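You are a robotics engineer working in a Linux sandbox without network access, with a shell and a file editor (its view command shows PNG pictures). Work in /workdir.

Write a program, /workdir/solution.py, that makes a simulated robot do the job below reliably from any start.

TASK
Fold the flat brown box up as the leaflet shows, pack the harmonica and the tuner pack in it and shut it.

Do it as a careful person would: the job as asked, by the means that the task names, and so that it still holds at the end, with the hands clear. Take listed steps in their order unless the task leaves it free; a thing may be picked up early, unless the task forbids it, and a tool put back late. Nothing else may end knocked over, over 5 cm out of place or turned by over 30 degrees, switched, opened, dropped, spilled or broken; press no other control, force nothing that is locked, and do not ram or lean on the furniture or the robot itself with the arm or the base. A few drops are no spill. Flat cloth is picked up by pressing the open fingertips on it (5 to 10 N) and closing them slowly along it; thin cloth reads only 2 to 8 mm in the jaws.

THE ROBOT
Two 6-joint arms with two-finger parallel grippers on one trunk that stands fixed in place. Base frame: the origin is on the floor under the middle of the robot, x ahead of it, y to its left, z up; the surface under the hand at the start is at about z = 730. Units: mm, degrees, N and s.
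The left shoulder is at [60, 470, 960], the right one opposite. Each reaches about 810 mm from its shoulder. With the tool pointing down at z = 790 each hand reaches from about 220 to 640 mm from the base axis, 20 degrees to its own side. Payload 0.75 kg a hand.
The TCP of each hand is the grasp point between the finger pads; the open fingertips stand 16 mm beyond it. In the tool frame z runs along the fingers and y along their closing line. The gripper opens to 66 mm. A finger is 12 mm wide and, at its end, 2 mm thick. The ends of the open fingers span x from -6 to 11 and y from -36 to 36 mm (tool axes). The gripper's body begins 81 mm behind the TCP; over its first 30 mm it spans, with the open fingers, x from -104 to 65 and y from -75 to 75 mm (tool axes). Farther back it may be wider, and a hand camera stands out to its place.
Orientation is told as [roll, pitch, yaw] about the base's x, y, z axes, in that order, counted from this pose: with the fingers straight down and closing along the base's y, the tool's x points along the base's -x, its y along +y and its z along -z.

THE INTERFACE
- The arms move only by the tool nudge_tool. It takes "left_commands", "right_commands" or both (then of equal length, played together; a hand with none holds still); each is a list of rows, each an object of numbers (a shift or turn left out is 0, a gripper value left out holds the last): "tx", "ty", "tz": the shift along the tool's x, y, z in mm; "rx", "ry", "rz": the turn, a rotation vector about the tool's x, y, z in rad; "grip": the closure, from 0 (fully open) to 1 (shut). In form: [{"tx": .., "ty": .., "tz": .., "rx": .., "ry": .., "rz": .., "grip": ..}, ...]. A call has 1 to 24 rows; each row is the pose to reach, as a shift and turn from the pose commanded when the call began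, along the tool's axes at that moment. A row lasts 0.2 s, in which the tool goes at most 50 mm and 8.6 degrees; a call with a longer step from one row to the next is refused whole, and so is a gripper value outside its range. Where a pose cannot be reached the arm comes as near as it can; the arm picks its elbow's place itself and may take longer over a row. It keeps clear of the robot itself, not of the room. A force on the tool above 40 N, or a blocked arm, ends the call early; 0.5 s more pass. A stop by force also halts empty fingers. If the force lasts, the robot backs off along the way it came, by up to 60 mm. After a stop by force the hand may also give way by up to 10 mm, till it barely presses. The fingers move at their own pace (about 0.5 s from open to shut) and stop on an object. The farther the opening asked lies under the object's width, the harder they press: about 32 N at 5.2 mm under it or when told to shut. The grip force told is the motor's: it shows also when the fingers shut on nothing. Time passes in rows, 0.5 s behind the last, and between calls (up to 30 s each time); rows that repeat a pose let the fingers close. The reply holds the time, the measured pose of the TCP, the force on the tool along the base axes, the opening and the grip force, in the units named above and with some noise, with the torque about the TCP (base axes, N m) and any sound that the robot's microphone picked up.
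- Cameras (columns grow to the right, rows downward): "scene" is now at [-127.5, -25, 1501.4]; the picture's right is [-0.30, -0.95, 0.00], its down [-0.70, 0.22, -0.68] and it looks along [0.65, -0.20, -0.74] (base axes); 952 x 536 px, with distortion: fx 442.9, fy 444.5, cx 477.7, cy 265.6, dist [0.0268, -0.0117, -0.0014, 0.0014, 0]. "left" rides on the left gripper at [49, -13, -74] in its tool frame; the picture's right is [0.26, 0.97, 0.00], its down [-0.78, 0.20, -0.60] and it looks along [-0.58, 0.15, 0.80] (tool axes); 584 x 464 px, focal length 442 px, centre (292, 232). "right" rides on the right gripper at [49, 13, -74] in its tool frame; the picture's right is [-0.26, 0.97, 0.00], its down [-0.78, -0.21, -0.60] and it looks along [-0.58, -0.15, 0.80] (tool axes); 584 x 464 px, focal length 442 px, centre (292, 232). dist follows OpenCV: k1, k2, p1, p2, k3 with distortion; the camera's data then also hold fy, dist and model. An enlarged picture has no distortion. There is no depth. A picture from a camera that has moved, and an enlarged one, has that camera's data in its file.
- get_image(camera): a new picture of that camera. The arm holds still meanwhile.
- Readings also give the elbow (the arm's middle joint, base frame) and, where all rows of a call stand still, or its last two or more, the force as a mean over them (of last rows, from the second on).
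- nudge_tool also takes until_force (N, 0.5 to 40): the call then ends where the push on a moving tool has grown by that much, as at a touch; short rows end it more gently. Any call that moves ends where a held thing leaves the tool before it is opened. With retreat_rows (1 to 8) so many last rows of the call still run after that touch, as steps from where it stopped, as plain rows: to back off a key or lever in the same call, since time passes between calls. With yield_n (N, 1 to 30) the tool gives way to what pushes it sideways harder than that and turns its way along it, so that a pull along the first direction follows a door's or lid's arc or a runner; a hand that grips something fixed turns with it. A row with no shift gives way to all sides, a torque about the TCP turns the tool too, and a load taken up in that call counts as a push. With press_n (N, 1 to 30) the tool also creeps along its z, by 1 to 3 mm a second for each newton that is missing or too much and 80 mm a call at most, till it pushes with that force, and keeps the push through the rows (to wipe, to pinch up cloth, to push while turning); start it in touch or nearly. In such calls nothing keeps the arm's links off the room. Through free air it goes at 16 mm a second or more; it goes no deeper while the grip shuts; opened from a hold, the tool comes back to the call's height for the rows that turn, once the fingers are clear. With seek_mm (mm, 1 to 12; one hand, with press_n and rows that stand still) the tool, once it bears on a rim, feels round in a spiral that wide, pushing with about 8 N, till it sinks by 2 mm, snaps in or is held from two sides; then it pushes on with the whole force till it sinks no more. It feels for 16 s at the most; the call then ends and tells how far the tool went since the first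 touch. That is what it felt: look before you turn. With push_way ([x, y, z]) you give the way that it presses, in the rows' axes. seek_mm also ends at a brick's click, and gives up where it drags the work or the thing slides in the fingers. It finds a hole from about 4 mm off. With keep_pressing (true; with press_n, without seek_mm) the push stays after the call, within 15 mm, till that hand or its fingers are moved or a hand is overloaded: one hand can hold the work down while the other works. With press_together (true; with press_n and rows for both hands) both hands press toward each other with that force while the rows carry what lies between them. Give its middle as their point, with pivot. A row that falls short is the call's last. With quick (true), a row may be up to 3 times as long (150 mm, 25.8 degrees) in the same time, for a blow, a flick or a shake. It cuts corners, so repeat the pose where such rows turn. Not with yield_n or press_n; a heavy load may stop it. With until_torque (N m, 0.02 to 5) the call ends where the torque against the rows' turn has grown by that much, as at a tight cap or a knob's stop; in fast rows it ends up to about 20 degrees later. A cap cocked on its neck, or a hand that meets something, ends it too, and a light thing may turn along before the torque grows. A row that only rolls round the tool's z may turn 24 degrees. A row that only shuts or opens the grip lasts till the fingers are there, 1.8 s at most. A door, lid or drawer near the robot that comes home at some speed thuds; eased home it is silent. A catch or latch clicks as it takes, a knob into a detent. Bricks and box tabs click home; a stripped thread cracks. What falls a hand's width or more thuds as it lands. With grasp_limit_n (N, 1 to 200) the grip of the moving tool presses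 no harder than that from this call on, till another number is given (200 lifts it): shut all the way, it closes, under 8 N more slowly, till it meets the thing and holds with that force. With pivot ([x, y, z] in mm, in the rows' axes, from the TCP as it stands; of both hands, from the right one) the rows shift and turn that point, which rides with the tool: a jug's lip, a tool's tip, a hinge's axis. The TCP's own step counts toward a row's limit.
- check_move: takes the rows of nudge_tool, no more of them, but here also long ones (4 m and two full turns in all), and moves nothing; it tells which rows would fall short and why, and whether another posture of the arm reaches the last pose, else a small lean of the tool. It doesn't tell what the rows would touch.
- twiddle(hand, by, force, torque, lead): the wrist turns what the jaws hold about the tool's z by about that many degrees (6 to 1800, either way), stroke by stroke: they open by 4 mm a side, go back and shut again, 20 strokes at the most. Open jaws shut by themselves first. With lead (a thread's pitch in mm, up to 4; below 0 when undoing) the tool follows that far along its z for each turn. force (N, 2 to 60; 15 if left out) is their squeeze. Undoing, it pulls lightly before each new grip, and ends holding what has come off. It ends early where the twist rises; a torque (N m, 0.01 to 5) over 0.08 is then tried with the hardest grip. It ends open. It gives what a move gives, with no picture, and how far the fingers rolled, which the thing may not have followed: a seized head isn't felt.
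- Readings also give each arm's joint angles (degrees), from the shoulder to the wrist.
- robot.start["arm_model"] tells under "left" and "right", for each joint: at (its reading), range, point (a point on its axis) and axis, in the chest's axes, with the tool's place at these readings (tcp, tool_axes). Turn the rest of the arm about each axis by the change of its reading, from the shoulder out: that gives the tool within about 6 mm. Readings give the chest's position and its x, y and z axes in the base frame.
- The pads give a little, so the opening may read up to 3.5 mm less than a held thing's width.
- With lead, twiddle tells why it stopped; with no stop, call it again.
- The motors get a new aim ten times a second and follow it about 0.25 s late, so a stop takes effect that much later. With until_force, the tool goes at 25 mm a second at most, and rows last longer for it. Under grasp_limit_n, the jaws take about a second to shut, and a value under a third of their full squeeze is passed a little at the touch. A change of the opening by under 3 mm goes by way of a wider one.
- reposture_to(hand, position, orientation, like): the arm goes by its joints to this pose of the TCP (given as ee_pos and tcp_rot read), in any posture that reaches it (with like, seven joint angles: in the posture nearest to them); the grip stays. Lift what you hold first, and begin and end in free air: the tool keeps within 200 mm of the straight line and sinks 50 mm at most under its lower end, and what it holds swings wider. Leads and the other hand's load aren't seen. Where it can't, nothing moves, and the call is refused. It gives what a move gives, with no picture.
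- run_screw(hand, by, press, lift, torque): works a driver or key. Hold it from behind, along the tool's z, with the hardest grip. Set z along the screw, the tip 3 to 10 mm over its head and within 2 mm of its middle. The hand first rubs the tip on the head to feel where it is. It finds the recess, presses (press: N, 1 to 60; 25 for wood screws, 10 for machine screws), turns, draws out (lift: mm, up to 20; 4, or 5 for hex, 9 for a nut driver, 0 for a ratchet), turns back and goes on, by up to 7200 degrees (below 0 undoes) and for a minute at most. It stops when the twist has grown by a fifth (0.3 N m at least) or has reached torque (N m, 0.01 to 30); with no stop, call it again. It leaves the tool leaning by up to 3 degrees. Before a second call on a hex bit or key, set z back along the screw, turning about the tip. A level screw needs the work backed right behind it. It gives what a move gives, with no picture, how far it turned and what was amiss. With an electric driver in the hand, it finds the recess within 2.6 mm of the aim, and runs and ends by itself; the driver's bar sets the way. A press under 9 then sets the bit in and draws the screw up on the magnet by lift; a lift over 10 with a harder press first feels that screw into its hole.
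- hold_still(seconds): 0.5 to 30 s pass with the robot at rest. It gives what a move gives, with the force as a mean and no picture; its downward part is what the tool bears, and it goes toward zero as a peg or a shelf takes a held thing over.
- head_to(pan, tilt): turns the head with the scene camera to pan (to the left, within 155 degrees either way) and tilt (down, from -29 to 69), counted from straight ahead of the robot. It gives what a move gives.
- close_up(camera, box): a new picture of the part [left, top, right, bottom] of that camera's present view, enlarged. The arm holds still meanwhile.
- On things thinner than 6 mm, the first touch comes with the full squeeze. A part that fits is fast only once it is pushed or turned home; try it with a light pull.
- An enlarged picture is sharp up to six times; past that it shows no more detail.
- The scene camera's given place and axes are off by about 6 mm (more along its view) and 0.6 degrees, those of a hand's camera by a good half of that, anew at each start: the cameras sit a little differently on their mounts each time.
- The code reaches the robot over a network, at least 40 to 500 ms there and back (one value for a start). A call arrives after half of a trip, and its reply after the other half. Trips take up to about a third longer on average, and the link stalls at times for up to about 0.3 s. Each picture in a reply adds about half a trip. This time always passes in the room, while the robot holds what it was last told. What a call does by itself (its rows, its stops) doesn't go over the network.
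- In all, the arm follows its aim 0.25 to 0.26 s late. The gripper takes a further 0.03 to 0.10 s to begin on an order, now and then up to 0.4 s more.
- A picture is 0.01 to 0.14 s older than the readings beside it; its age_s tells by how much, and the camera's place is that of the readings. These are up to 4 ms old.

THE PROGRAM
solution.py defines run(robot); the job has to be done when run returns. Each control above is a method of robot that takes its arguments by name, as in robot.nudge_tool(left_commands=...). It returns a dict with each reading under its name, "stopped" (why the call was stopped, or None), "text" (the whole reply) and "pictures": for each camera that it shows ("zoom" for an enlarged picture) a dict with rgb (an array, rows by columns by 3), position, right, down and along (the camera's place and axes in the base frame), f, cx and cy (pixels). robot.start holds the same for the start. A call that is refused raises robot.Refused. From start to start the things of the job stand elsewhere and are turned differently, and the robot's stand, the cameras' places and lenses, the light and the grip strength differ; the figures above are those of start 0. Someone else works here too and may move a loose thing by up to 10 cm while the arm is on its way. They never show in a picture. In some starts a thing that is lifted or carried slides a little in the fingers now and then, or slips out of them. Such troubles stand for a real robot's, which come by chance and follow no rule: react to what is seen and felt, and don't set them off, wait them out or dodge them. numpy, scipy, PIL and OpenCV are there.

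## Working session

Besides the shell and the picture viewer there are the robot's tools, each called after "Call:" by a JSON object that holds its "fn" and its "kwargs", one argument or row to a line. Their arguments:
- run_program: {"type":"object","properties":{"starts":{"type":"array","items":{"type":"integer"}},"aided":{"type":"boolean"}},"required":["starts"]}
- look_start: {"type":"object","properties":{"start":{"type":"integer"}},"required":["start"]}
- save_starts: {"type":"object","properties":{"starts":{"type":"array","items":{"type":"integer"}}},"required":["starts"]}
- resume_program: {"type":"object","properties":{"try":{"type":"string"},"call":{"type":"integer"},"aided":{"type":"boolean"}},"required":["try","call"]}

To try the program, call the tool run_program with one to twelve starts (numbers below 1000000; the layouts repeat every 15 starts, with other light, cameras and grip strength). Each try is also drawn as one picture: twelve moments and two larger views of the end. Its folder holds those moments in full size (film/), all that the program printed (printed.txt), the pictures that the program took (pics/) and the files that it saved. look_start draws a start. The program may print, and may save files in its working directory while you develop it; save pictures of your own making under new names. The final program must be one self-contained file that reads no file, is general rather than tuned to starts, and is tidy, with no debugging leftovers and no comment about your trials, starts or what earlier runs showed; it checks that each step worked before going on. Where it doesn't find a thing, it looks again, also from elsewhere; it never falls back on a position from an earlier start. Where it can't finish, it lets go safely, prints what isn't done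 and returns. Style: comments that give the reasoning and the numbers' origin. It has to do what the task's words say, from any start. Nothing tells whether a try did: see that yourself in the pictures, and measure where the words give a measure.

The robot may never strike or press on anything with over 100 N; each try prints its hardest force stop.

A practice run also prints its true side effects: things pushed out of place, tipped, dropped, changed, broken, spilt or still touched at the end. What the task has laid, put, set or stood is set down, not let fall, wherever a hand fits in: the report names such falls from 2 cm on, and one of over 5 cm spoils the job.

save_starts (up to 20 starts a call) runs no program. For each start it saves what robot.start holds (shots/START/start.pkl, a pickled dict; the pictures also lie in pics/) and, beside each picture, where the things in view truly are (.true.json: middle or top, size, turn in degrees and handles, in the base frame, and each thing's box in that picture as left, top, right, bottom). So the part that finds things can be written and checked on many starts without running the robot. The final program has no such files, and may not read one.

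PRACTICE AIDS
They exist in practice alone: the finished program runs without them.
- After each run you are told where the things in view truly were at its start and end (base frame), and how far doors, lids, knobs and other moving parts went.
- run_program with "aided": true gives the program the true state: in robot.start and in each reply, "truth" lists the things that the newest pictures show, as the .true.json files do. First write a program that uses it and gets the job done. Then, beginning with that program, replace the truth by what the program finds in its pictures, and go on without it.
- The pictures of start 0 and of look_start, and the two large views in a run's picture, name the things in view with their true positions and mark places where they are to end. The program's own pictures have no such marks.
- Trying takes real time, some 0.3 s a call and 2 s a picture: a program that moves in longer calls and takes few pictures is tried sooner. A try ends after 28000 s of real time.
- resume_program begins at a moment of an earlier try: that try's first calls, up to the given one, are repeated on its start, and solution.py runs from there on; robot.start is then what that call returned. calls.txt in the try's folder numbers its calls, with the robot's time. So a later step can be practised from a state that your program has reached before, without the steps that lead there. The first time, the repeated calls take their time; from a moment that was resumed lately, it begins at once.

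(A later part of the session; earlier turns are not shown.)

```bash
cd /workdir; cat src/a_kin.py src/b_motion.py
```

```text
import re
from functools import partial

import cv2
import numpy as np
from scipy.ndimage import gaussian_filter1d, map_coordinates
from scipy.optimize import least_squares
from scipy.spatial.transform import Rotation

# --------------------------------------------------------------------------- arms

HANDS = {"left": 1, "right": -1}            # the sign of each shoulder's y
X, Y, Z = np.eye(3)
DOWN = np.diag([-1.0, 1.0, -1.0])           # tool axes at roll = pitch = yaw = 0
FLANGE = np.array([[0, 0, 1.0], [0, 1, 0], [-1, 0, 0]])
# Link lengths as in robot.start["arm_model"].
UPPER_ARM, FOREARM, HAND = np.array([60.0, 0, 300]), 300.0, 199.8
TIP = np.array([3.6, 0, 16.5])              # middle between the fingertips, tool frame
OPEN = 66.0
REACH = 575.0       # shoulder to wrist; at 585 the shoulder joint is at its stop
PLATE = 180, 830    # x and z of the front edge of the plate that the arms stand on
# Corners of the rail, the camera and the bracket that stand out from a gripper, tool frame.
BODY = np.array([(x, y, z) for x in (-20, 20) for y in (-76, 76) for z in (-72, -100)]
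                + [(65, y, -71) for y in (-26, 26)] + [(-110, y, -93) for y in (-22, 22)])


class Trouble(Exception):
    """A step cannot go on as planned."""


def turn(axis, degrees):
    return cv2.Rodrigues(np.radians(degrees) * np.asarray(axis, float))[0]


def rotvec(R):
    return Rotation.from_matrix(R).as_rotvec()


def spin(i, radians):
    """Rotation about coordinate axis i; much quicker than the general form."""
    c, s, j, k = np.cos(radians), np.sin(radians), (i + 1) % 3, (i + 2) % 3
    R = np.eye(3)
    R[j, j], R[k, k], R[k, j], R[j, k] = c, c, s, -s
    return R


def shoulder(hand):
    return np.array([60.1, 470.0 * HANDS[hand] - 0.1, 960.0])


def forward(hand, q):
    """TCP position and axes at joint angles q, with a point on and the axis of each joint."""
    s, q = -HANDS[hand], np.radians(q)
    p, R, points, axes = shoulder(hand), np.eye(3), [], []
    chain = ((2, s, q[0], 0 * X), (1, 1, q[1], UPPER_ARM), (1, 1, q[2] - np.pi / 2, FOREARM * X),
             (0, s, q[3], 0 * X), (1, 1, q[4], 0 * X), (0, s, q[5], HAND * X))
    for i, sign, angle, link in chain:
        points.append(p)
        axes.append(R[:, i] * sign)
        R = R @ spin(i, angle * sign)
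        p = p + R @ link
    return p, R @ FLANGE, np.array(points), np.array(axes)


def inverse(hand, p, R):
    """Joint angles for a TCP pose (elbow up, wrist bent down), or None out of reach."""
    s, w = -HANDS[hand], p - HAND * R[:, 2] - shoulder(hand)
    waist, d, upper = np.arctan2(w[1], w[0]), np.linalg.norm(w), np.linalg.norm(UPPER_ARM)
    if d >= upper + FOREARM:
        return None
    up = np.arctan2(np.hypot(w[0], w[1]), w[2]) - np.arccos((upper**2 + d**2 - FOREARM**2) / (2 * upper * d))
    bend = np.pi - np.arccos((upper**2 + FOREARM**2 - d**2) / (2 * upper * FOREARM))
    lift = up - np.arctan2(UPPER_ARM[0], UPPER_ARM[2])
    M = (spin(2, waist) @ spin(1, up + bend - np.pi / 2)).T @ R @ FLANGE.T
    return np.degrees([s * waist, lift, up + bend - lift, s * np.arctan2(M[1, 0], -M[2, 0]),
                       np.arccos(np.clip(M[0, 0], -1, 1)), s * np.arctan2(M[0, 1], M[0, 2])])


def aim(fingers, closing):
    """Tool axes with the fingers along one direction and the closing line nearest another."""
    z = np.asarray(fingers, float) / np.linalg.norm(fingers)
    y = np.asarray(closing, float) - z * (z @ closing)
    y /= np.linalg.norm(y)
    return np.stack([np.cross(y, z), y, z], 1)


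def leaning(hand, tilt, closing=None):
    """Fingers down, tilted along y away from the hand's shoulder. By default they close
    along x, with the bulky camera bracket on the upper side."""
    s, t = HANDS[hand], np.radians(tilt)
    return aim([0, -s * np.sin(t), -np.cos(t)], s * X if closing is None else closing)


def spatula(hand, tilt, yaw=0.0):
    """Leaning with one finger under the other: the lower one (its tool y has the sign of
    HANDS[hand]) is a ramp that slides under a panel. The camera bracket points away from
    the robot; the other way round the wrist's roll would be at its stop."""
    s, t = HANDS[hand], np.radians(tilt)
    return turn(Z, s * yaw) @ leaning(hand, tilt, np.array([0, np.cos(t), -s * np.sin(t)]))


def read_pose(reply, hand):
    R = Rotation.from_euler("xyz", reply[hand + "_tcp_rot"], degrees=True).as_matrix() @ DOWN
    return np.array(reply[hand + "_ee_pos"], float), R

# Each joint acts as a spring behind a band of dry friction. Both were measured from the
# readings: how far a joint trails its order when moving, and how it yields to a push.
TRAIL = np.array([0.08, 0.85, 0.25, 0.18, 0.15, 0.18])      # degrees
STIFFNESS = np.array([1.2, 4.8, 3.7, 1.2, 1.8, 0.3])        # N m per degree
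FAST, SLOW = 40.0, 10.0                                     # mm per row of 0.2 s


class Way:
    """A waypoint: fingertip place and tool axes in the base frame, the opening (None keeps
    it), the force the tool is to exert there, the pace to it and rows to rest there."""

    def __init__(self, p, R, gap=None, force=(0, 0, 0), pace=FAST, rest=0):
        self.p, self.R, self.force = np.array(p, float), R, np.array(force, float)
        self.gap, self.pace, self.rest = gap, pace, rest


class Arm:
    """Turns true fingertip poses into orders for one soft, miscalibrated arm."""

    def __init__(self, hand, reply):
        self.hand = hand
        self.offset = np.zeros(6)       # true joint angles minus read ones
        self.height = 0.0               # how far the fingertips are above where those put them
        self.sag = np.zeros(6)          # what the order has to lead the reading by, at rest
        self.heading = np.zeros(6)      # which side of its friction band each joint is on
        self.gap = OPEN
        self.adopt(reply)

    def adopt(self, reply):
        """Take the measured pose as the ordered one, as the robot does after a stop."""
        self.order = read_pose(reply, self.hand)
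        self.q = inverse(self.hand, *self.order)
        self.force = np.zeros(3)

    def tip(self, q=None):
        p, R = forward(self.hand, (self.q if q is None else q) + self.offset)[:2]
        return p + R @ TIP + self.height * Z, R

    def solve(self, p, R):
        """The readings of the joints at which the fingertips truly have this pose."""
        q = inverse(self.hand, p - R @ TIP - self.height * Z, R)
        if q is None:
            raise Trouble("a place is out of the %s hand's reach" % self.hand)
        return q - self.offset

    def plan(self, ways):
        """One (joints, opening, force) for each row along the waypoints."""
        rows, (p, R), force, gap, ways = [], self.tip(), self.force, self.gap, list(ways)
        while ways:
            w = ways.pop(0)
            ends = np.array([self.solve(p, R), self.solve(w.p, w.R)])
            if np.ptp(ends[:, 5]) > 110:        # the shortest turn may lead over the wrist's stop
                ways[:0] = [Way((p + w.p) / 2, self.tip(ends.mean(0))[1], pace=w.pace), w]
                continue
            spun, to_gap = rotvec(R.T @ w.R), gap if w.gap is None else w.gap
            n = int(np.ceil(max(1, np.linalg.norm(w.p - p) / w.pace, np.degrees(np.linalg.norm(spun)) / 7.5,
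                                np.linalg.norm(w.force - force) / 6) - 1e-6))
            rows += [(self.solve(p + (w.p - p) * f, R @ Rotation.from_rotvec(spun * f).as_matrix()),
                      gap + (to_gap - gap) * f, force + (w.force - force) * f)
                     for f in list(np.arange(1, n + 1) / n) + [1.0] * w.rest]
            p, R, force, gap = w.p, w.R, w.force, to_gap
        return rows

    def advance(self, q, gap, force):
        """The order that brings the joints to q while the fingertip exerts the force."""
        self.heading = np.clip(self.heading + (q - self.q) / 0.1, -1, 1)
        self.q, self.gap, self.force = q, gap, force
        p, R, points, axes = forward(self.hand, q)
        torque = np.cross(axes, p + R @ TIP - points) @ force / 1000
        return forward(self.hand, q + self.sag + TRAIL * self.heading + torque / STIFFNESS)[:2] + (gap,)


class Rig:
    """The robot with both arms."""

    def __init__(self, robot):
        self.robot, self.reading, self.sounds = robot, robot.start, ""
        self.arms = {hand: Arm(hand, robot.start) for hand in HANDS}

    def call(self, name, **arguments):
        reply = getattr(self.robot, name)(**arguments)
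        if "left_ee_pos" in reply:
            self.reading = reply
        self.sounds += " ".join(line for line in reply["text"].split("\n") if "heard" in line)
        return reply

    def joints(self, hand):
        return inverse(hand, *read_pose(self.reading, hand))

    def tip(self, hand):
        """Where the fingertips truly are."""
        return self.arms[hand].tip(self.joints(hand))

    def gap(self, hand):
        return self.reading[hand + "_finger_gap"]

    def move(self, settle=False, carrying=False, **ways):
        """Play the waypoints given for each hand together. With settle the hands end in
        free air, and what they fall short by there is added to later orders."""
        plans = {hand: self.arms[hand].plan(w) for hand, w in ways.items()}
        rows = [{hand: self.arms[hand].advance(*plan[min(i, len(plan) - 1)]) for hand, plan in plans.items()}
                for i in range(max(map(len, plans.values())))]
        while rows:
            rows = self.divided(rows)
            stop = self.send(rows[:24])
            if not stop:
                rows = rows[24:]
                continue
            # The robot takes card that slides between the open fingers for a lost load.
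            row = re.search(r"row (\d+).*held thing left", stop)
            if row and not carrying:
                rows = rows[int(row.group(1)) - (len(rows) > 1 and int(row.group(1)) > 1):]
                continue
            for hand in plans:
                self.arms[hand].adopt(self.reading)
            raise Trouble(stop)
        if settle:
            for hand in plans:
                arm = self.arms[hand]
                arm.sag = arm.sag + 0.8 * (arm.q - self.joints(hand))

    def divided(self, rows):
        """The rows with steps put in where one would exceed the 50 mm or 8.6 degrees allowed."""
        last, out = {hand: self.arms[hand].order for hand in rows[0]}, []
        for new in rows:
            shift = {hand: new[hand][0] - last[hand][0] for hand in new}
            spun = {hand: rotvec(last[hand][1].T @ new[hand][1]) for hand in new}
            n = 1 + int(max(max(np.linalg.norm(shift[hand]) / 49, np.degrees(np.linalg.norm(spun[hand])) / 8.4)
                            for hand in new))
            out += [{hand: (last[hand][0] + shift[hand] * f,
                            last[hand][1] @ Rotation.from_rotvec(spun[hand] * f).as_matrix(), new[hand][2])
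                     for hand in new} for f in np.arange(1, n + 1) / n]
            last = new
        return out

    def send(self, rows):
        """One call of the robot; returns why it was stopped, if it was."""
        commands = {}
        for hand in rows[0]:
            p0, R0 = self.arms[hand].order
            commands[hand + "_commands"] = [
                dict(zip(("tx", "ty", "tz", "rx", "ry", "rz", "grip"),
                         map(float, np.r_[R0.T @ (p - p0), rotvec(R0.T @ R), np.clip(1 - gap / OPEN, 0, 1)])))
                for p, R, gap in (row[hand] for row in rows)]
        reply = self.call("nudge_tool", **commands)
        for hand in rows[0]:
            self.arms[hand].order = read_pose(reply, hand) if reply["stopped"] else rows[-1][hand][:2]
        return reply["stopped"]
```

```bash
cd /workdir; cat src/c_box.py src/d_eyes.py
```

```text
# ---------------------------------------------------------------------------- the box
# The box frame has its origin under the middle of the floor, y towards the front wall and
# z up. All sizes were measured in pictures of the flat blank.

BOARD_TOP, BOARD_WIDTH, CARD = 738.0, 330.0, 3.0


def mirrored(half):
    return half + [(-x, y) for x, y in half[::-1]]


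def make_panels():
    """name: (parent, outward direction, distance of the crease from the middle, flat outline)"""
    panels = {
        "floor": (None, None, 0, mirrored([(86.5, -81.5), (86.5, 81.5)])),
        "front": ("floor", Y, 81.5, mirrored([(86.5, 81.5), (87.8, 85), (87.8, 134.5)])),
        "top": ("front", Y, 134.5, mirrored([(83.8, 134.5), (83.8, 141.2)])),
        "inner": ("top", Y, 141.2, mirrored([(83.8, 141.2), (81, 192), (65.5, 192), (63.8, 195),
                                             (32, 195), (30.3, 192)])),
        "back": ("floor", -Y, 81.5, mirrored([(86.4, -134.7), (86.4, -81.5)])),
        "lid": ("back", -Y, 134.7, mirrored([(82.3, -287.7), (82.3, -134.7)])),
        "flap": ("lid", -Y, 287.7, mirrored([(66, -332.3), (77, -287.7)])),
    }
    ear = [(89.6, 78.3), (137.6, 78.3), (137.6, 118), (127.5, 137.8), (89.6, 137.8)]
    wing = [(82.3, -281), (127, -263.8), (127, -190.3), (118, -173), (109, -160), (100, -150),
            (90.7, -143), (82.3, -141)]
    for s in (1, -1):
        for name, parent, outward, crease, outline in (
                ("side", "floor", s * X, 86.5, [(86.5, -78.3), (139.3, -78.3), (139.3, 78.3), (86.5, 78.3)]),
                ("front ear", ("side", s), Y, 78.3, ear),
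                ("back ear", ("side", s), -Y, 78.3, [(x, -y) for x, y in ear[::-1]]),
                ("wing", "lid", s * X, 82.3, wing)):
            panels[name, s] = (parent, outward, crease, [(s * x, y) for x, y in outline[::s]])
    return panels


PANELS = make_panels()


def inside(outline, points):
    """Which of the points lie within the outline."""
    a = np.array(outline, float)
    b = np.roll(a, -1, 0)
    x, y = points[:, :1], points[:, 1:2]
    crosses = (a[:, 1] > y) != (b[:, 1] > y)
    at = a[:, 0] + (y - a[:, 1]) * (b[:, 0] - a[:, 0]) / np.where(crosses, b[:, 1] - a[:, 1], 1)
    return (crosses & (x < at)).sum(1) % 2 == 1


def finger(which, gap):
    """Points on the last 48 mm of a finger (which: the sign of its tool y), from TIP.
    It tapers on all four sides, as measured in pictures."""
    depth, across = (a.ravel() for a in np.meshgrid(np.arange(0, 48.1, 0.5), np.linspace(0, 1, 5)))
    x = (-5.1 - 0.376 * depth) * (1 - across) + (5.1 + 0.298 * depth) * across
    return np.concatenate([np.stack([x, which * (gap / 2 + y), -depth], 1)
                           for y in (0.107 * depth, 1.8 + 0.46 * depth)])


class Box:
    """Where the box lies and how far each crease is folded."""

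    def __init__(self, x, y, yaw):
        self.put(x, y, yaw)
        self.angles = dict.fromkeys(PANELS, 0.0)
        self.folded = None, None

    def put(self, x, y, yaw):
        self.p, self.yaw, self.R = np.array([x, y, BOARD_TOP]), yaw, turn(Z, yaw)

    def fold(self, name, angles=()):
        """Rotation and shift that take a panel from the flat blank into the box frame."""
        parent, outward, crease, _ = PANELS[name]
        if parent is None:
            return np.eye(3), np.zeros(3)
        R0, p0 = self.fold(parent, angles)
        R = turn(np.cross(outward, Z), dict(angles).get(name, self.angles[name]))
        hinge = outward * crease + Z * CARD / 2
        return R0 @ R, p0 + R0 @ (hinge - R @ hinge)

    def folds(self):
        """The rotations and the shifts of all panels."""
        key = tuple(self.angles.values())
        if self.folded[0] != key:
            self.folded = key, [np.array(a) for a in zip(*map(self.fold, PANELS))]
        return self.folded[1]

    def corners(self, angles=()):
        """The corners of all panels in the base frame."""
        placed = [(np.array(PANELS[name][3]), *self.fold(name, angles)) for name in PANELS]
        return self.p + np.concatenate([outline @ R[:, :2].T + p for outline, R, p in placed]) @ self.R.T

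    def way(self, p, R, gap=None, force=(0, 0, 0), **how):
        """A waypoint given in the box frame."""
        return Way(self.p + self.R @ np.asarray(p, float), self.R @ R, gap, self.R @ np.asarray(force, float), **how)


def touching(name, placed, spot, R, gap, which):
    """TIP's place at which a finger, its tip over a spot of the flat blank, just touches the
    outer face of that panel, placed as given. A finger that slants meets the panel's edge
    before its tip meets the face, which this takes into account. which = 0 is both fingers."""
    Rp, pp = placed
    local = Rp.T @ R
    tip = np.array([*spot, 0.0]) - local @ (Y * which * gap / 2)
    points = tip + np.concatenate([finger(w, gap) for w in ([which] if which else [1, -1])]) @ local.T
    over = inside(PANELS[name][3], points)
    return pp + Rp @ (tip - Z * (points[over, 2].max() if over.any() else 0))


def hooking(name, placed, depth, R, gap, which):
    """TIP's place, in the cross-section square to a panel's crease, at which a finger that
    comes from outside meets the panel with its tip that far below the free edge."""
    (Rp, pp), (_, outward, crease, outline) = placed, PANELS[name]
    end = max(np.array(outline) @ outward[:2])
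    section = [outward * end + Z * z for z in np.arange(0, CARD + 0.1, 0.5)]
    section = pp + np.array(section + [outward * r for r in np.arange(crease, end, 0.5)]) @ Rp.T
    points = finger(which, gap) @ R.T
    z = section[0, 2] - depth - points[:, 2].min()
    level = np.abs(section[:, 2:] - z - points[:, 2]) < 0.5
    return outward * ((section @ outward)[:, None] - points @ outward)[level].max() + Z * z


def lowest(R, gap):
    """How far the fingers reach below TIP."""
    return -min((finger(w, gap) @ R.T)[:, 2].min() for w in (1, -1))


# ---------------------------------------------------------------------------- seeing

FLUTE = 8.5         # pitch of the corrugation, which shows as dashes on edges cut across it
# Place and axes of each hand's camera in the tool frame.
MOUNTS = {"left": (np.array([48.6, -12.7, -74.5]), aim([-0.577, 0.153, 0.802], [-0.776, 0.205, -0.597])),
          "right": (np.array([48.5, 12.8, -73.8]), aim([-0.577, -0.153, 0.802], [-0.776, -0.205, -0.597]))}


def unit(vectors):
    return vectors / (np.linalg.norm(vectors, axis=-1, keepdims=True) + 1e-9)


def dot(a, b):
    return (a * b).sum(-1)


def bulk(hand, q, gap):
    """Balls (x, y, z, radius) that together hold an arm."""
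    p, R, joints, _ = forward(hand, q)
    tool = np.array([(2, w * (gap / 2 + 0.25 * d), 16 - d, 7 + 0.3 * d) for w in (1, -1) for d in range(0, 80, 10)]
                    + [(0, y, -70, 27) for y in range(-60, 61, 30)] + [(0, 0, z, 42) for z in (-110, -150, -190)]
                    + [(54, -13 * HANDS[hand], -68, 24), (-82, 0, -98, 38), (-42, 0, -100, 26)])
    links = np.concatenate([np.linspace(joints[1], joints[2], 8), np.linspace(joints[2], joints[4], 8)])
    return np.r_[np.c_[p + tool[:, :3] @ R.T, tool[:, 3]], np.c_[links, np.full(len(links), 40)]]


class View:
    """A picture without distortion, and where it was taken from."""

    def __init__(self, camera, picture, arms):
        self.camera, self.arms = camera, arms
        self.rgb = picture["rgb"].astype(np.float32)
        self.focus = np.array([picture["f"], picture.get("fy", picture["f"])])
        self.centre = np.array([picture["cx"], picture["cy"]]) - 0.5
        u, _, v = np.linalg.svd(np.stack([picture[k] for k in ("right", "down", "along")], 1))
        self.given = self.pose = np.array(picture["position"], float), u @ v
        # Brown card stands out from the grey board and arms in any light.
        card = cv2.GaussianBlur(self.rgb[..., 0] - 0.5 * self.rgb[..., 2], (0, 0), 0.7)
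        self.card = card / np.percentile(card, 90)

    def pixels(self, points):
        local = (points - self.pose[0]) @ self.pose[1]
        return self.centre + self.focus * local[..., :2] / np.maximum(local[..., 2:], 1)

    def scale(self, point):
        """Pixels to the millimetre at a point."""
        return self.focus[0] / np.linalg.norm(point - self.pose[0])

    def shows(self, points):
        """Which points are in the picture, with neither an arm nor their plate before them."""
        eye, uv = self.pose[0], self.pixels(points)
        rays, balls = points - eye, self.arms[:, :3] - eye
        along = np.minimum(unit(rays) @ balls.T, np.linalg.norm(rays, axis=1)[:, None])
        hidden = (dot(balls, balls) - along * (2 * unit(rays) @ balls.T - along) < self.arms[:, 3] ** 2) & (along > 45)
        plate = eye[0] + rays[:, 0] * (PLATE[1] - eye[2]) / rays[:, 2] < PLATE[0] + 4
        return ~hidden.any(1) & ~plate & ((uv > 3) & (uv < np.array(self.card.shape[::-1]) - 4)).all(1)

    def at(self, pixels, image):
        """Values at pixels; NaN outside the picture."""
        return map_coordinates(image, [pixels[..., 1], pixels[..., 0]], order=1, cval=np.nan)

    def project(self, points, extents, outward):
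        """Pieces of edge as they lie in the picture: middles, extents and outward normals."""
        uv = self.pixels(points)
        along = self.pixels(points + extents / 2) - self.pixels(points - extents / 2)
        normal = unit(along[:, ::-1] * [1, -1])
        return uv, along, normal * np.sign(dot(self.pixels(points + outward) - uv, normal))[:, None]

    def likeness(self, uv, along, normal, fluted, reach, blur):
        """How much each piece looks like its kind of edge, at offsets along its normal. A rim
        is a drop from card to something dark; a fluted edge is a band that flickers."""
        offsets = np.arange(-reach - 4 * blur, reach + 4 * blur + 0.1, 0.5)
        patch = self.at(uv[:, None, None] + offsets[:, None, None] * normal[:, None, None]
                        + (np.arange(12)[:, None] - 5.5) / 8 * along[:, None, None], self.card)

        def smooth(profile, times=1, order=0):
            return gaussian_filter1d(profile, 2 * blur * times, axis=1, order=order, truncate=3 / times ** 0.5)

        flicker = np.abs(patch[..., 4:] - patch[..., :-4]).mean(2)
        value = np.where(fluted[:, None], 4 * (smooth(flicker) - smooth(flicker, 3)),
                         -5 * blur * smooth(patch.mean(2), order=1)) / (smooth(patch.mean(2)) + 0.1)
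        keep = np.abs(offsets) <= reach
        return offsets[keep], np.nan_to_num(value[:, keep])

    def find(self, uv, along, normal, fluted, reach, blur=1.2):
        """The pixels at which the pieces are found, and which of them are."""
        offsets, value = self.likeness(uv, along, normal, fluted, reach, blur)
        best = np.argmax(np.minimum(value, 0.5 + 0.2 * value) * (1 - 0.4 * (offsets / reach) ** 2), 1)
        k = np.clip(best, 1, len(offsets) - 2)
        a, b, c = (value[np.arange(len(k)), k + i] for i in (-1, 0, 1))
        shift = offsets[k] + 0.25 * np.clip((a - c) / np.minimum(a - 2 * b + c, -1e-6), -2, 2)
        return uv + shift[:, None] * normal, (b > 0.3) & (k == best)

    def best_of(self, uv, normal, blur):
        """Which of many placings (rows of uv) of rims with these normals fits best."""
        level = cv2.GaussianBlur(np.clip(self.card, 0, 0.7), (0, 0), blur)
        slope = np.pad(np.stack(np.gradient(level)[::-1], -1) * blur, ((1, 1), (1, 1), (0, 0)))
        u, v = (np.clip(uv[..., i] + 1.5, 0, slope.shape[1 - i] - 1).astype(int) for i in (0, 1))
        return np.argmin(np.maximum(dot(slope[v, u], normal), -0.13).sum(-1))


def cut_up(a, b, length):
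    """Middles and extents of the pieces of a line that keep clear of its ends."""
    n, step = int(np.linalg.norm(b - a) / length - 0.3), unit(b - a) * length
    return [((a + b) / 2 + (i - (n - 1) / 2) * step, step) for i in range(n)]


def make_pieces():
    """The outlines of the flat panels in pieces: panel, middle, extent, outward normal and
    whether the piece is a crease."""
    pieces = []
    for k, (*_, outline) in enumerate(PANELS.values()):
        corners = np.c_[outline, np.full(len(outline), CARD / 2)]
        for a, b in zip(corners, np.roll(corners, -1, 0)):
            for middle, extent in cut_up(a, b, FLUTE):
                out = np.cross(unit(extent), Z)
                out = -out if inside(outline, middle[None] + out / 2)[0] else out
                crease = any(inside(other, middle[None] + out / 2)[0] for *_, other in PANELS.values())
                pieces.append((k, middle, extent, out, crease))
    return map(np.array, zip(*pieces))


class Outline:
    """The pieces of the box's edges that a view shows."""

    PANEL, MIDDLE, EXTENT, OUT, CREASE = make_pieces()

    def __init__(self, box, view, names=PANELS, flutes=True, whole=False):
        R, p = box.folds()
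        eye = box.R.T @ (view.pose[0] - box.p)
        eyes = np.einsum("kji,kj->ki", R, eye - p)         # the eye as each flat panel sees it
        mine = np.isin(self.PANEL, [k for k, name in enumerate(PANELS) if name in names])
        panel, middle, extent, out, crease = (a[mine] for a in (self.PANEL, self.MIDDLE, self.EXTENT, self.OUT, self.CREASE))
        ray = unit(eyes[panel] - middle)
        side = unit(np.cross(extent, ray))
        side *= np.sign(dot(side, out) + 1e-9)[:, None]
        facing = (np.abs(out[:, 0]) > 0.5) & ~crease & (dot(ray, out) > 0)
        fluted = facing & (dot(ray, out) > 0.45) & flutes
        middle = middle + side * CARD / 2 * np.where(crease, 1, np.abs(side[:, 2]) * ~facing)[:, None]

        def covered(points, beyond):
            """Whether the ray to each point meets a panel before it, or that far beyond."""
            points, hit = np.einsum("kij,kj->ki", R[panel], points) + p[panel], False
            for k, (*_, outline) in enumerate(PANELS.values()):
                local = (points - p[k]) @ R[k]
                back = unit(eyes[k] - local)
                t = (CARD / 2 - local[:, 2]) / np.where(np.abs(back[:, 2]) > 1e-6, back[:, 2], 1e-6)
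                hit = hit | (t > -beyond) & (panel != k) & inside(outline, local + t[:, None] * back)
            return hit

        rim = ~covered(middle + 2 * side, 500) & ~covered(middle + 5 * side, 500)
        keep = ~covered(middle, -4) & (fluted | rim) & (np.abs(dot(unit(extent), ray)) < 0.9)
        if not whole:
            keep &= view.shows(box.p + (np.einsum("kij,kj->ki", R[panel], middle) + p[panel]) @ box.R.T)
        self.panel, self.fluted = panel[keep], fluted[keep]
        self.flat = middle[keep], extent[keep], side[keep]

    def pieces(self, box):
        """Middles, extents and outward normals in the base frame."""
        R, p = box.folds()
        middle, extent, side = (np.einsum("kij,kj->ki", (box.R @ R)[self.panel], a) for a in self.flat)
        return middle + p[self.panel] @ box.R.T + box.p, extent, side


def solve(misses, x, prior, spread, scale):
    """Parameters near a prior that make the misses (pixels) small; those far above the scale
    count little, as they come from other things' edges."""
    def costs(x):
        miss = misses(x)
        return np.r_[np.sign(miss) * scale * np.sqrt(np.log1p((miss / scale) ** 2)), (x - prior) / spread]
    return least_squares(costs, x, x_scale=spread, max_nfev=12).x


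def moved(pose, error):
    """A pose shifted (mm) and turned (degrees) in its own axes."""
    return pose[0] + pose[1] @ error[:3], pose[1] @ turn(error[3:], 1)


def finger_rims():
    """Pieces of the open fingers' ends and near edges as a hand's camera sees them (tool
    frame, measured in pictures). Here the dark side is the inner one."""
    pieces = []
    for w in (1, -1):
        corner = TIP + [4.8, w * 33.1, -0.6]
        for line, inward in ((-8.4 * X, w * Y - Z), (np.array([5.3, w * 8.9, -24]), w * Y - X)):
            pieces += [(*piece, inward) for piece in cut_up(corner, corner + line, np.linalg.norm(line) / 6.5)]
    return [np.array(a) for a in zip(*pieces)]


def grid(*axes):
    return np.stack(np.meshgrid(*axes), -1).reshape(-1, len(axes))


def family(name):
    """A panel and all that hang on it."""
    return [name] + [n for child in PANELS if PANELS[child][0] == name for n in family(child)]


def best_placing(view, pieces, about, tries):
    """Of many shifts and turns (x, y, degrees) of rims, the one that fits best."""
    points, normal = pieces[0], view.project(*pieces)[2]
    arm, angle = (points - about) * [1, 1, 0], np.radians(tries[:, 2:])[..., None]
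    placed = points + arm * (np.cos(angle) - 1) + np.cross(Z, arm) * np.sin(angle) + (tries * [1, 1, 0])[:, None]
    return tries[view.best_of(view.pixels(placed), normal, 5 * view.scale(about))]


def search(view, box, shift, spin_by):
    """Put the box where its rims fit best, within a shift (mm) and a turn (degrees)."""
    pieces, steps = [a[::2] for a in Outline(box, view, flutes=False, whole=True).pieces(box)], np.arange(-shift, shift + 1, 8.0)
    dx, dy, by = best_placing(view, pieces, box.p, grid(steps, steps, np.arange(-spin_by, spin_by + 1, 3.0)))
    box.put(box.p[0] + dx, box.p[1] + dy, box.yaw + by)


def fit(view, box, names=PANELS, free=()):
    """Refine the box's pose and the angles of the free creases on the edges of the named
    panels. Returns the share of the pieces of edge that bear that out."""
    def place(x):
        box.put(*x[:3])
        box.angles.update(zip(free, x[3:]))

    def misses(x):
        place(x)
        return dot(view.pixels(outline.pieces(box)[0]) - found, normal)[seen]

    x = prior = np.array([*box.p[:2], box.yaw, *(box.angles[name] for name in free)])
    spread, scale = np.r_[5, 5, 2.5, [4] * len(free)], view.scale(box.p)
    for reach in (9, 5, 2.5, 2):
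        outline = Outline(box, view, names)
        uv, along, normal = view.project(*outline.pieces(box))
        found, seen = view.find(uv, along, normal, outline.fluted, reach * scale, 0.8 * scale)
        x = solve(misses, x, prior, spread, reach * scale / 4)
        place(x)
    return (np.abs(misses(x)) < 0.9 * scale).sum() / (len(seen) + 5)


def scan(view, box, name, low, high):
    """Set a crease to the angle that its panels' edges bear out best: those that are found
    count for an angle, those that are missing against it, and fluted ones twice, as nothing
    else looks like them. Where the view cannot tell, the expected angle wins."""
    names, scale, expected = family(name), view.scale(box.p), box.angles[name]
    lever = max(max(np.array(PANELS[n][3]) @ PANELS[name][1][:2]) for n in names) - PANELS[name][2]

    def support(angle):
        box.angles[name] = angle
        outline = Outline(box, view, names)
        value = view.likeness(*view.project(*outline.pieces(box)), outline.fluted, 2 * scale, 0.8 * scale)[1].max(1)
        return np.where(outline.fluted, 2 * (value > 0.62) - 1, (value > 0.3) - 0.5).sum() - abs(angle - expected) / 30

    box.angles[name] = max(np.arange(low, high, np.degrees(3 / lever)), key=support)


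def locate(view, box, scans, locked):
    """Find the box near where it was, and measure the scanned creases. Returns the share of
    its edges that agree."""
    unsure = {panel for name, *_ in scans for panel in family(name)}
    free = [name for name in PANELS if (box.angles[name] or name in unsure) and name not in locked]
    fit(view, box, [name for name in PANELS if name not in unsure], [name for name in free if name not in unsure])
    for name, low, high in scans:
        scan(view, box, name, low, high)
    return fit(view, box, free=[name for name in free if box.angles[name] or name == "lid"])


def find_board(view, box):
    """The board's middle line near the box, from its far edge: a rim of the light table, which
    shows 3 mm within the board's width."""
    def edge(x):
        R = turn(Z, x[1])
        along = np.arange(-440, 290, 12.0)[:, None] * R[:, 1]
        return box.p + (x[0] + BOARD_WIDTH / 2 - 3) * R[:, 0] + along, 0 * along + 12 * R[:, 1], 0 * along - R[:, 0]

    x = best_placing(view, edge([0, 0]), box.p, grid(np.arange(-110, 111, 4.0), [0], np.arange(-8, 8.1, 1)))[::2]
    for reach in (8, 3):
        uv, along, normal = view.project(*edge(x))
        found, seen = view.find(uv, along, normal, np.zeros(len(uv), bool), reach * view.scale(box.p))
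        x = solve(lambda x: dot(view.pixels(edge(x)[0]) - found, normal)[seen], x, x, np.array([20, 5]), reach / 4)
    return Box(*(box.p + x[0] * turn(Z, x[1])[:, 0])[:2], x[1]) if seen.sum() > 20 else None


def find_item(view, name, board):
    """An item's x, y and the yaw of its length, or None. At one of many thresholds, a patch
    of its colour has to have the outline of the orange pack, or of the harmonica's cover,
    which is brighter than the board and bluer than wood or card."""
    red, green, blue = np.moveaxis(cv2.GaussianBlur(view.rgb, (0, 0), 1), 2, 0)
    if name == "harmonica":
        colour, corners = blue - 0.6 * red, grid([-42, 42], [-10.5, 10.5], [17, 20])
    else:
        colour, corners = red - 1.2 * green, grid([-35, 35], [-24, 24], [0, 22])
    directions, fits = np.array([turn(Z, a)[:2, 0] for a in range(0, 360, 12)]).T, []
    for threshold in 14 * 1.25 ** np.arange(9):
        mask = cv2.morphologyEx((colour > threshold).astype(np.uint8), cv2.MORPH_OPEN, np.ones((3, 3)))
        for patch in cv2.findContours(mask, cv2.RETR_LIST, cv2.CHAIN_APPROX_SIMPLE)[0]:
            (*middle, ), sides, _ = cv2.minAreaRect(patch)
            ray = view.pose[1] @ np.r_[(middle - view.centre) / view.focus, 1]
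            guess = view.pose[0] + ray * (BOARD_TOP + corners[:, 2].mean() - view.pose[0][2]) / ray[2]
            scale, extent = view.scale(guess), (patch[:, 0] @ directions).max(0)
            if (ray[2] > 0 or cv2.contourArea(patch) < 500 * scale ** 2 or max(sides) > 150 * scale
                    or abs((guess - board.p) @ board.R[:, 0]) > BOARD_WIDTH / 2 + 70):
                continue

            def misses(x):
                points = [x[0], x[1], BOARD_TOP] + corners @ turn(Z, x[2]).T
                return ((view.pixels(points) @ directions).max(0) - extent) / scale

            x = min((np.r_[guess[:2], yaw] for yaw in range(0, 180, 15)), key=lambda x: np.abs(misses(x)).mean())
            x = solve(misses, x, x, np.array([50, 50, 500]), 4)
            fits.append((np.abs(misses(x)).mean(), *x))
    note(view, fits)
    return np.array(min(fits)[1:]) if fits and min(fits)[0] < 1.8 else None


class Eyes:
    """The three cameras and their errors."""

    def __init__(self, rig):
        self.rig = rig
        self.errors = {camera: np.zeros(6) for camera in ("scene", *HANDS)}
        rig.call("head_to", pan=0, tilt=52)
        self.whole = self.view("scene", rig.call("get_image", camera="scene")["pictures"]["scene"])

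    def view(self, camera, picture):
        rig = self.rig
        view = View(camera, picture, np.concatenate([bulk(hand, rig.joints(hand) + rig.arms[hand].offset, rig.gap(hand))
                                                     for hand in HANDS]))
        if camera in HANDS:     # the camera's given place tells the joints' angles at that moment
            R = view.given[1] @ MOUNTS[camera][1].T
            view.joints = inverse(camera, view.given[0] - R @ MOUNTS[camera][0], R)
        return self.aimed(view)

    def aimed(self, view):
        """The view, with its pose set by the present calibration."""
        pose = view.given
        if view.camera in HANDS:
            view.tool = p, R = forward(view.camera, view.joints + self.rig.arms[view.camera].offset)[:2]
            pose = p + R @ MOUNTS[view.camera][0], R @ MOUNTS[view.camera][1]
        view.pose = moved(pose, self.errors[view.camera])
        return view

    def scene(self, points, margin):
        """An enlarged picture that shows the points and a margin (mm) round them."""
        uv = self.whole.pixels(np.concatenate([points + margin * (X + Y), points - margin * (X + Y)]))
        size = np.array(self.whole.card.shape[::-1])
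        part = np.r_[np.clip(uv.min(0), 0, size - 40), np.clip(uv.max(0), 40, size)].astype(int).tolist()
        return self.view("scene", self.rig.call("close_up", camera="scene", box=part)["pictures"]["zoom"])

    def hand(self, hand):
        return self.view(hand, self.rig.call("get_image", camera=hand)["pictures"][hand])

    def calibrate(self, box, views):
        """The arms' joint offsets, the cameras' errors and the flat blank's pose that explain
        all pictures of it. The fingers in a hand's pictures tie its camera to the tool.
        Returns whether most edges agree in each camera; if not, nothing is changed."""
        rims = finger_rims()

        def place(x):
            box.put(*x[:3])
            self.errors["scene"] = x[3:9]
            for hand, (offset, error) in zip(HANDS, x[9:].reshape(2, 2, 6)):
                self.rig.arms[hand].offset, self.errors[hand] = offset, error
            for view in views:
                self.aimed(view)

        def in_base(view, on_hand, pieces):
            p, R = view.tool if on_hand else (box.p, box.R)
            return p + pieces[0] @ R.T, pieces[1] @ R.T, pieces[2] @ R.T

        def misses(x, cameras=self.errors):
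            place(x)
            return np.concatenate([dot(view.pixels(in_base(view, on_hand, pieces)[0]) - found, normal)[seen]
                                   for view, on_hand, pieces, normal, found, seen in matches if view.camera in cameras])

        # The spreads are the errors that the robot's description owns up to.
        x = prior = np.r_[box.p[:2], box.yaw, np.zeros(30)]
        spread = np.r_[20, 20, 2, 6, 6, 9, [0.6] * 3, ([1.2] * 6 + [3.5] * 3 + [0.35] * 3) * 2]
        shifts = np.arange(-72, 73, 6)
        for step, reach in enumerate((12, 8, 4, 2.5)):
            place(x)
            matches = []
            for view in views:
                blank = Outline(box, view, flutes=False, whole=view.camera in HANDS).flat
                for on_hand, pieces in [(False, blank)] + [(True, rims)] * (view.camera in HANDS):
                    uv, along, normal = view.project(*in_base(view, on_hand, pieces))
                    if step == 0 and view.camera in HANDS:
                        tries = grid(shifts / 2, shifts / 2, [0]) if on_hand else grid(shifts, shifts, np.radians([-5, -2.5, 0, 2.5, 5]))
                        placed = uv + tries[:, None, :2] + tries[:, 2:, None] * (uv - view.centre)[:, ::-1] * [-1, 1]
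                        uv = placed[view.best_of(placed, normal, 5)]
                    matches.append((view, on_hand, pieces, normal, *view.find(uv, along, normal, np.zeros(len(uv), bool), reach)))
            x = solve(misses, x, prior, spread, reach / 4)
        agreed = min(np.mean(np.abs(misses(x, [camera])) < 1.5) for camera in self.errors)
        say("agreed %.2f" % agreed)
        place(x if agreed > 0.7 else prior)
        return agreed > 0.7
```

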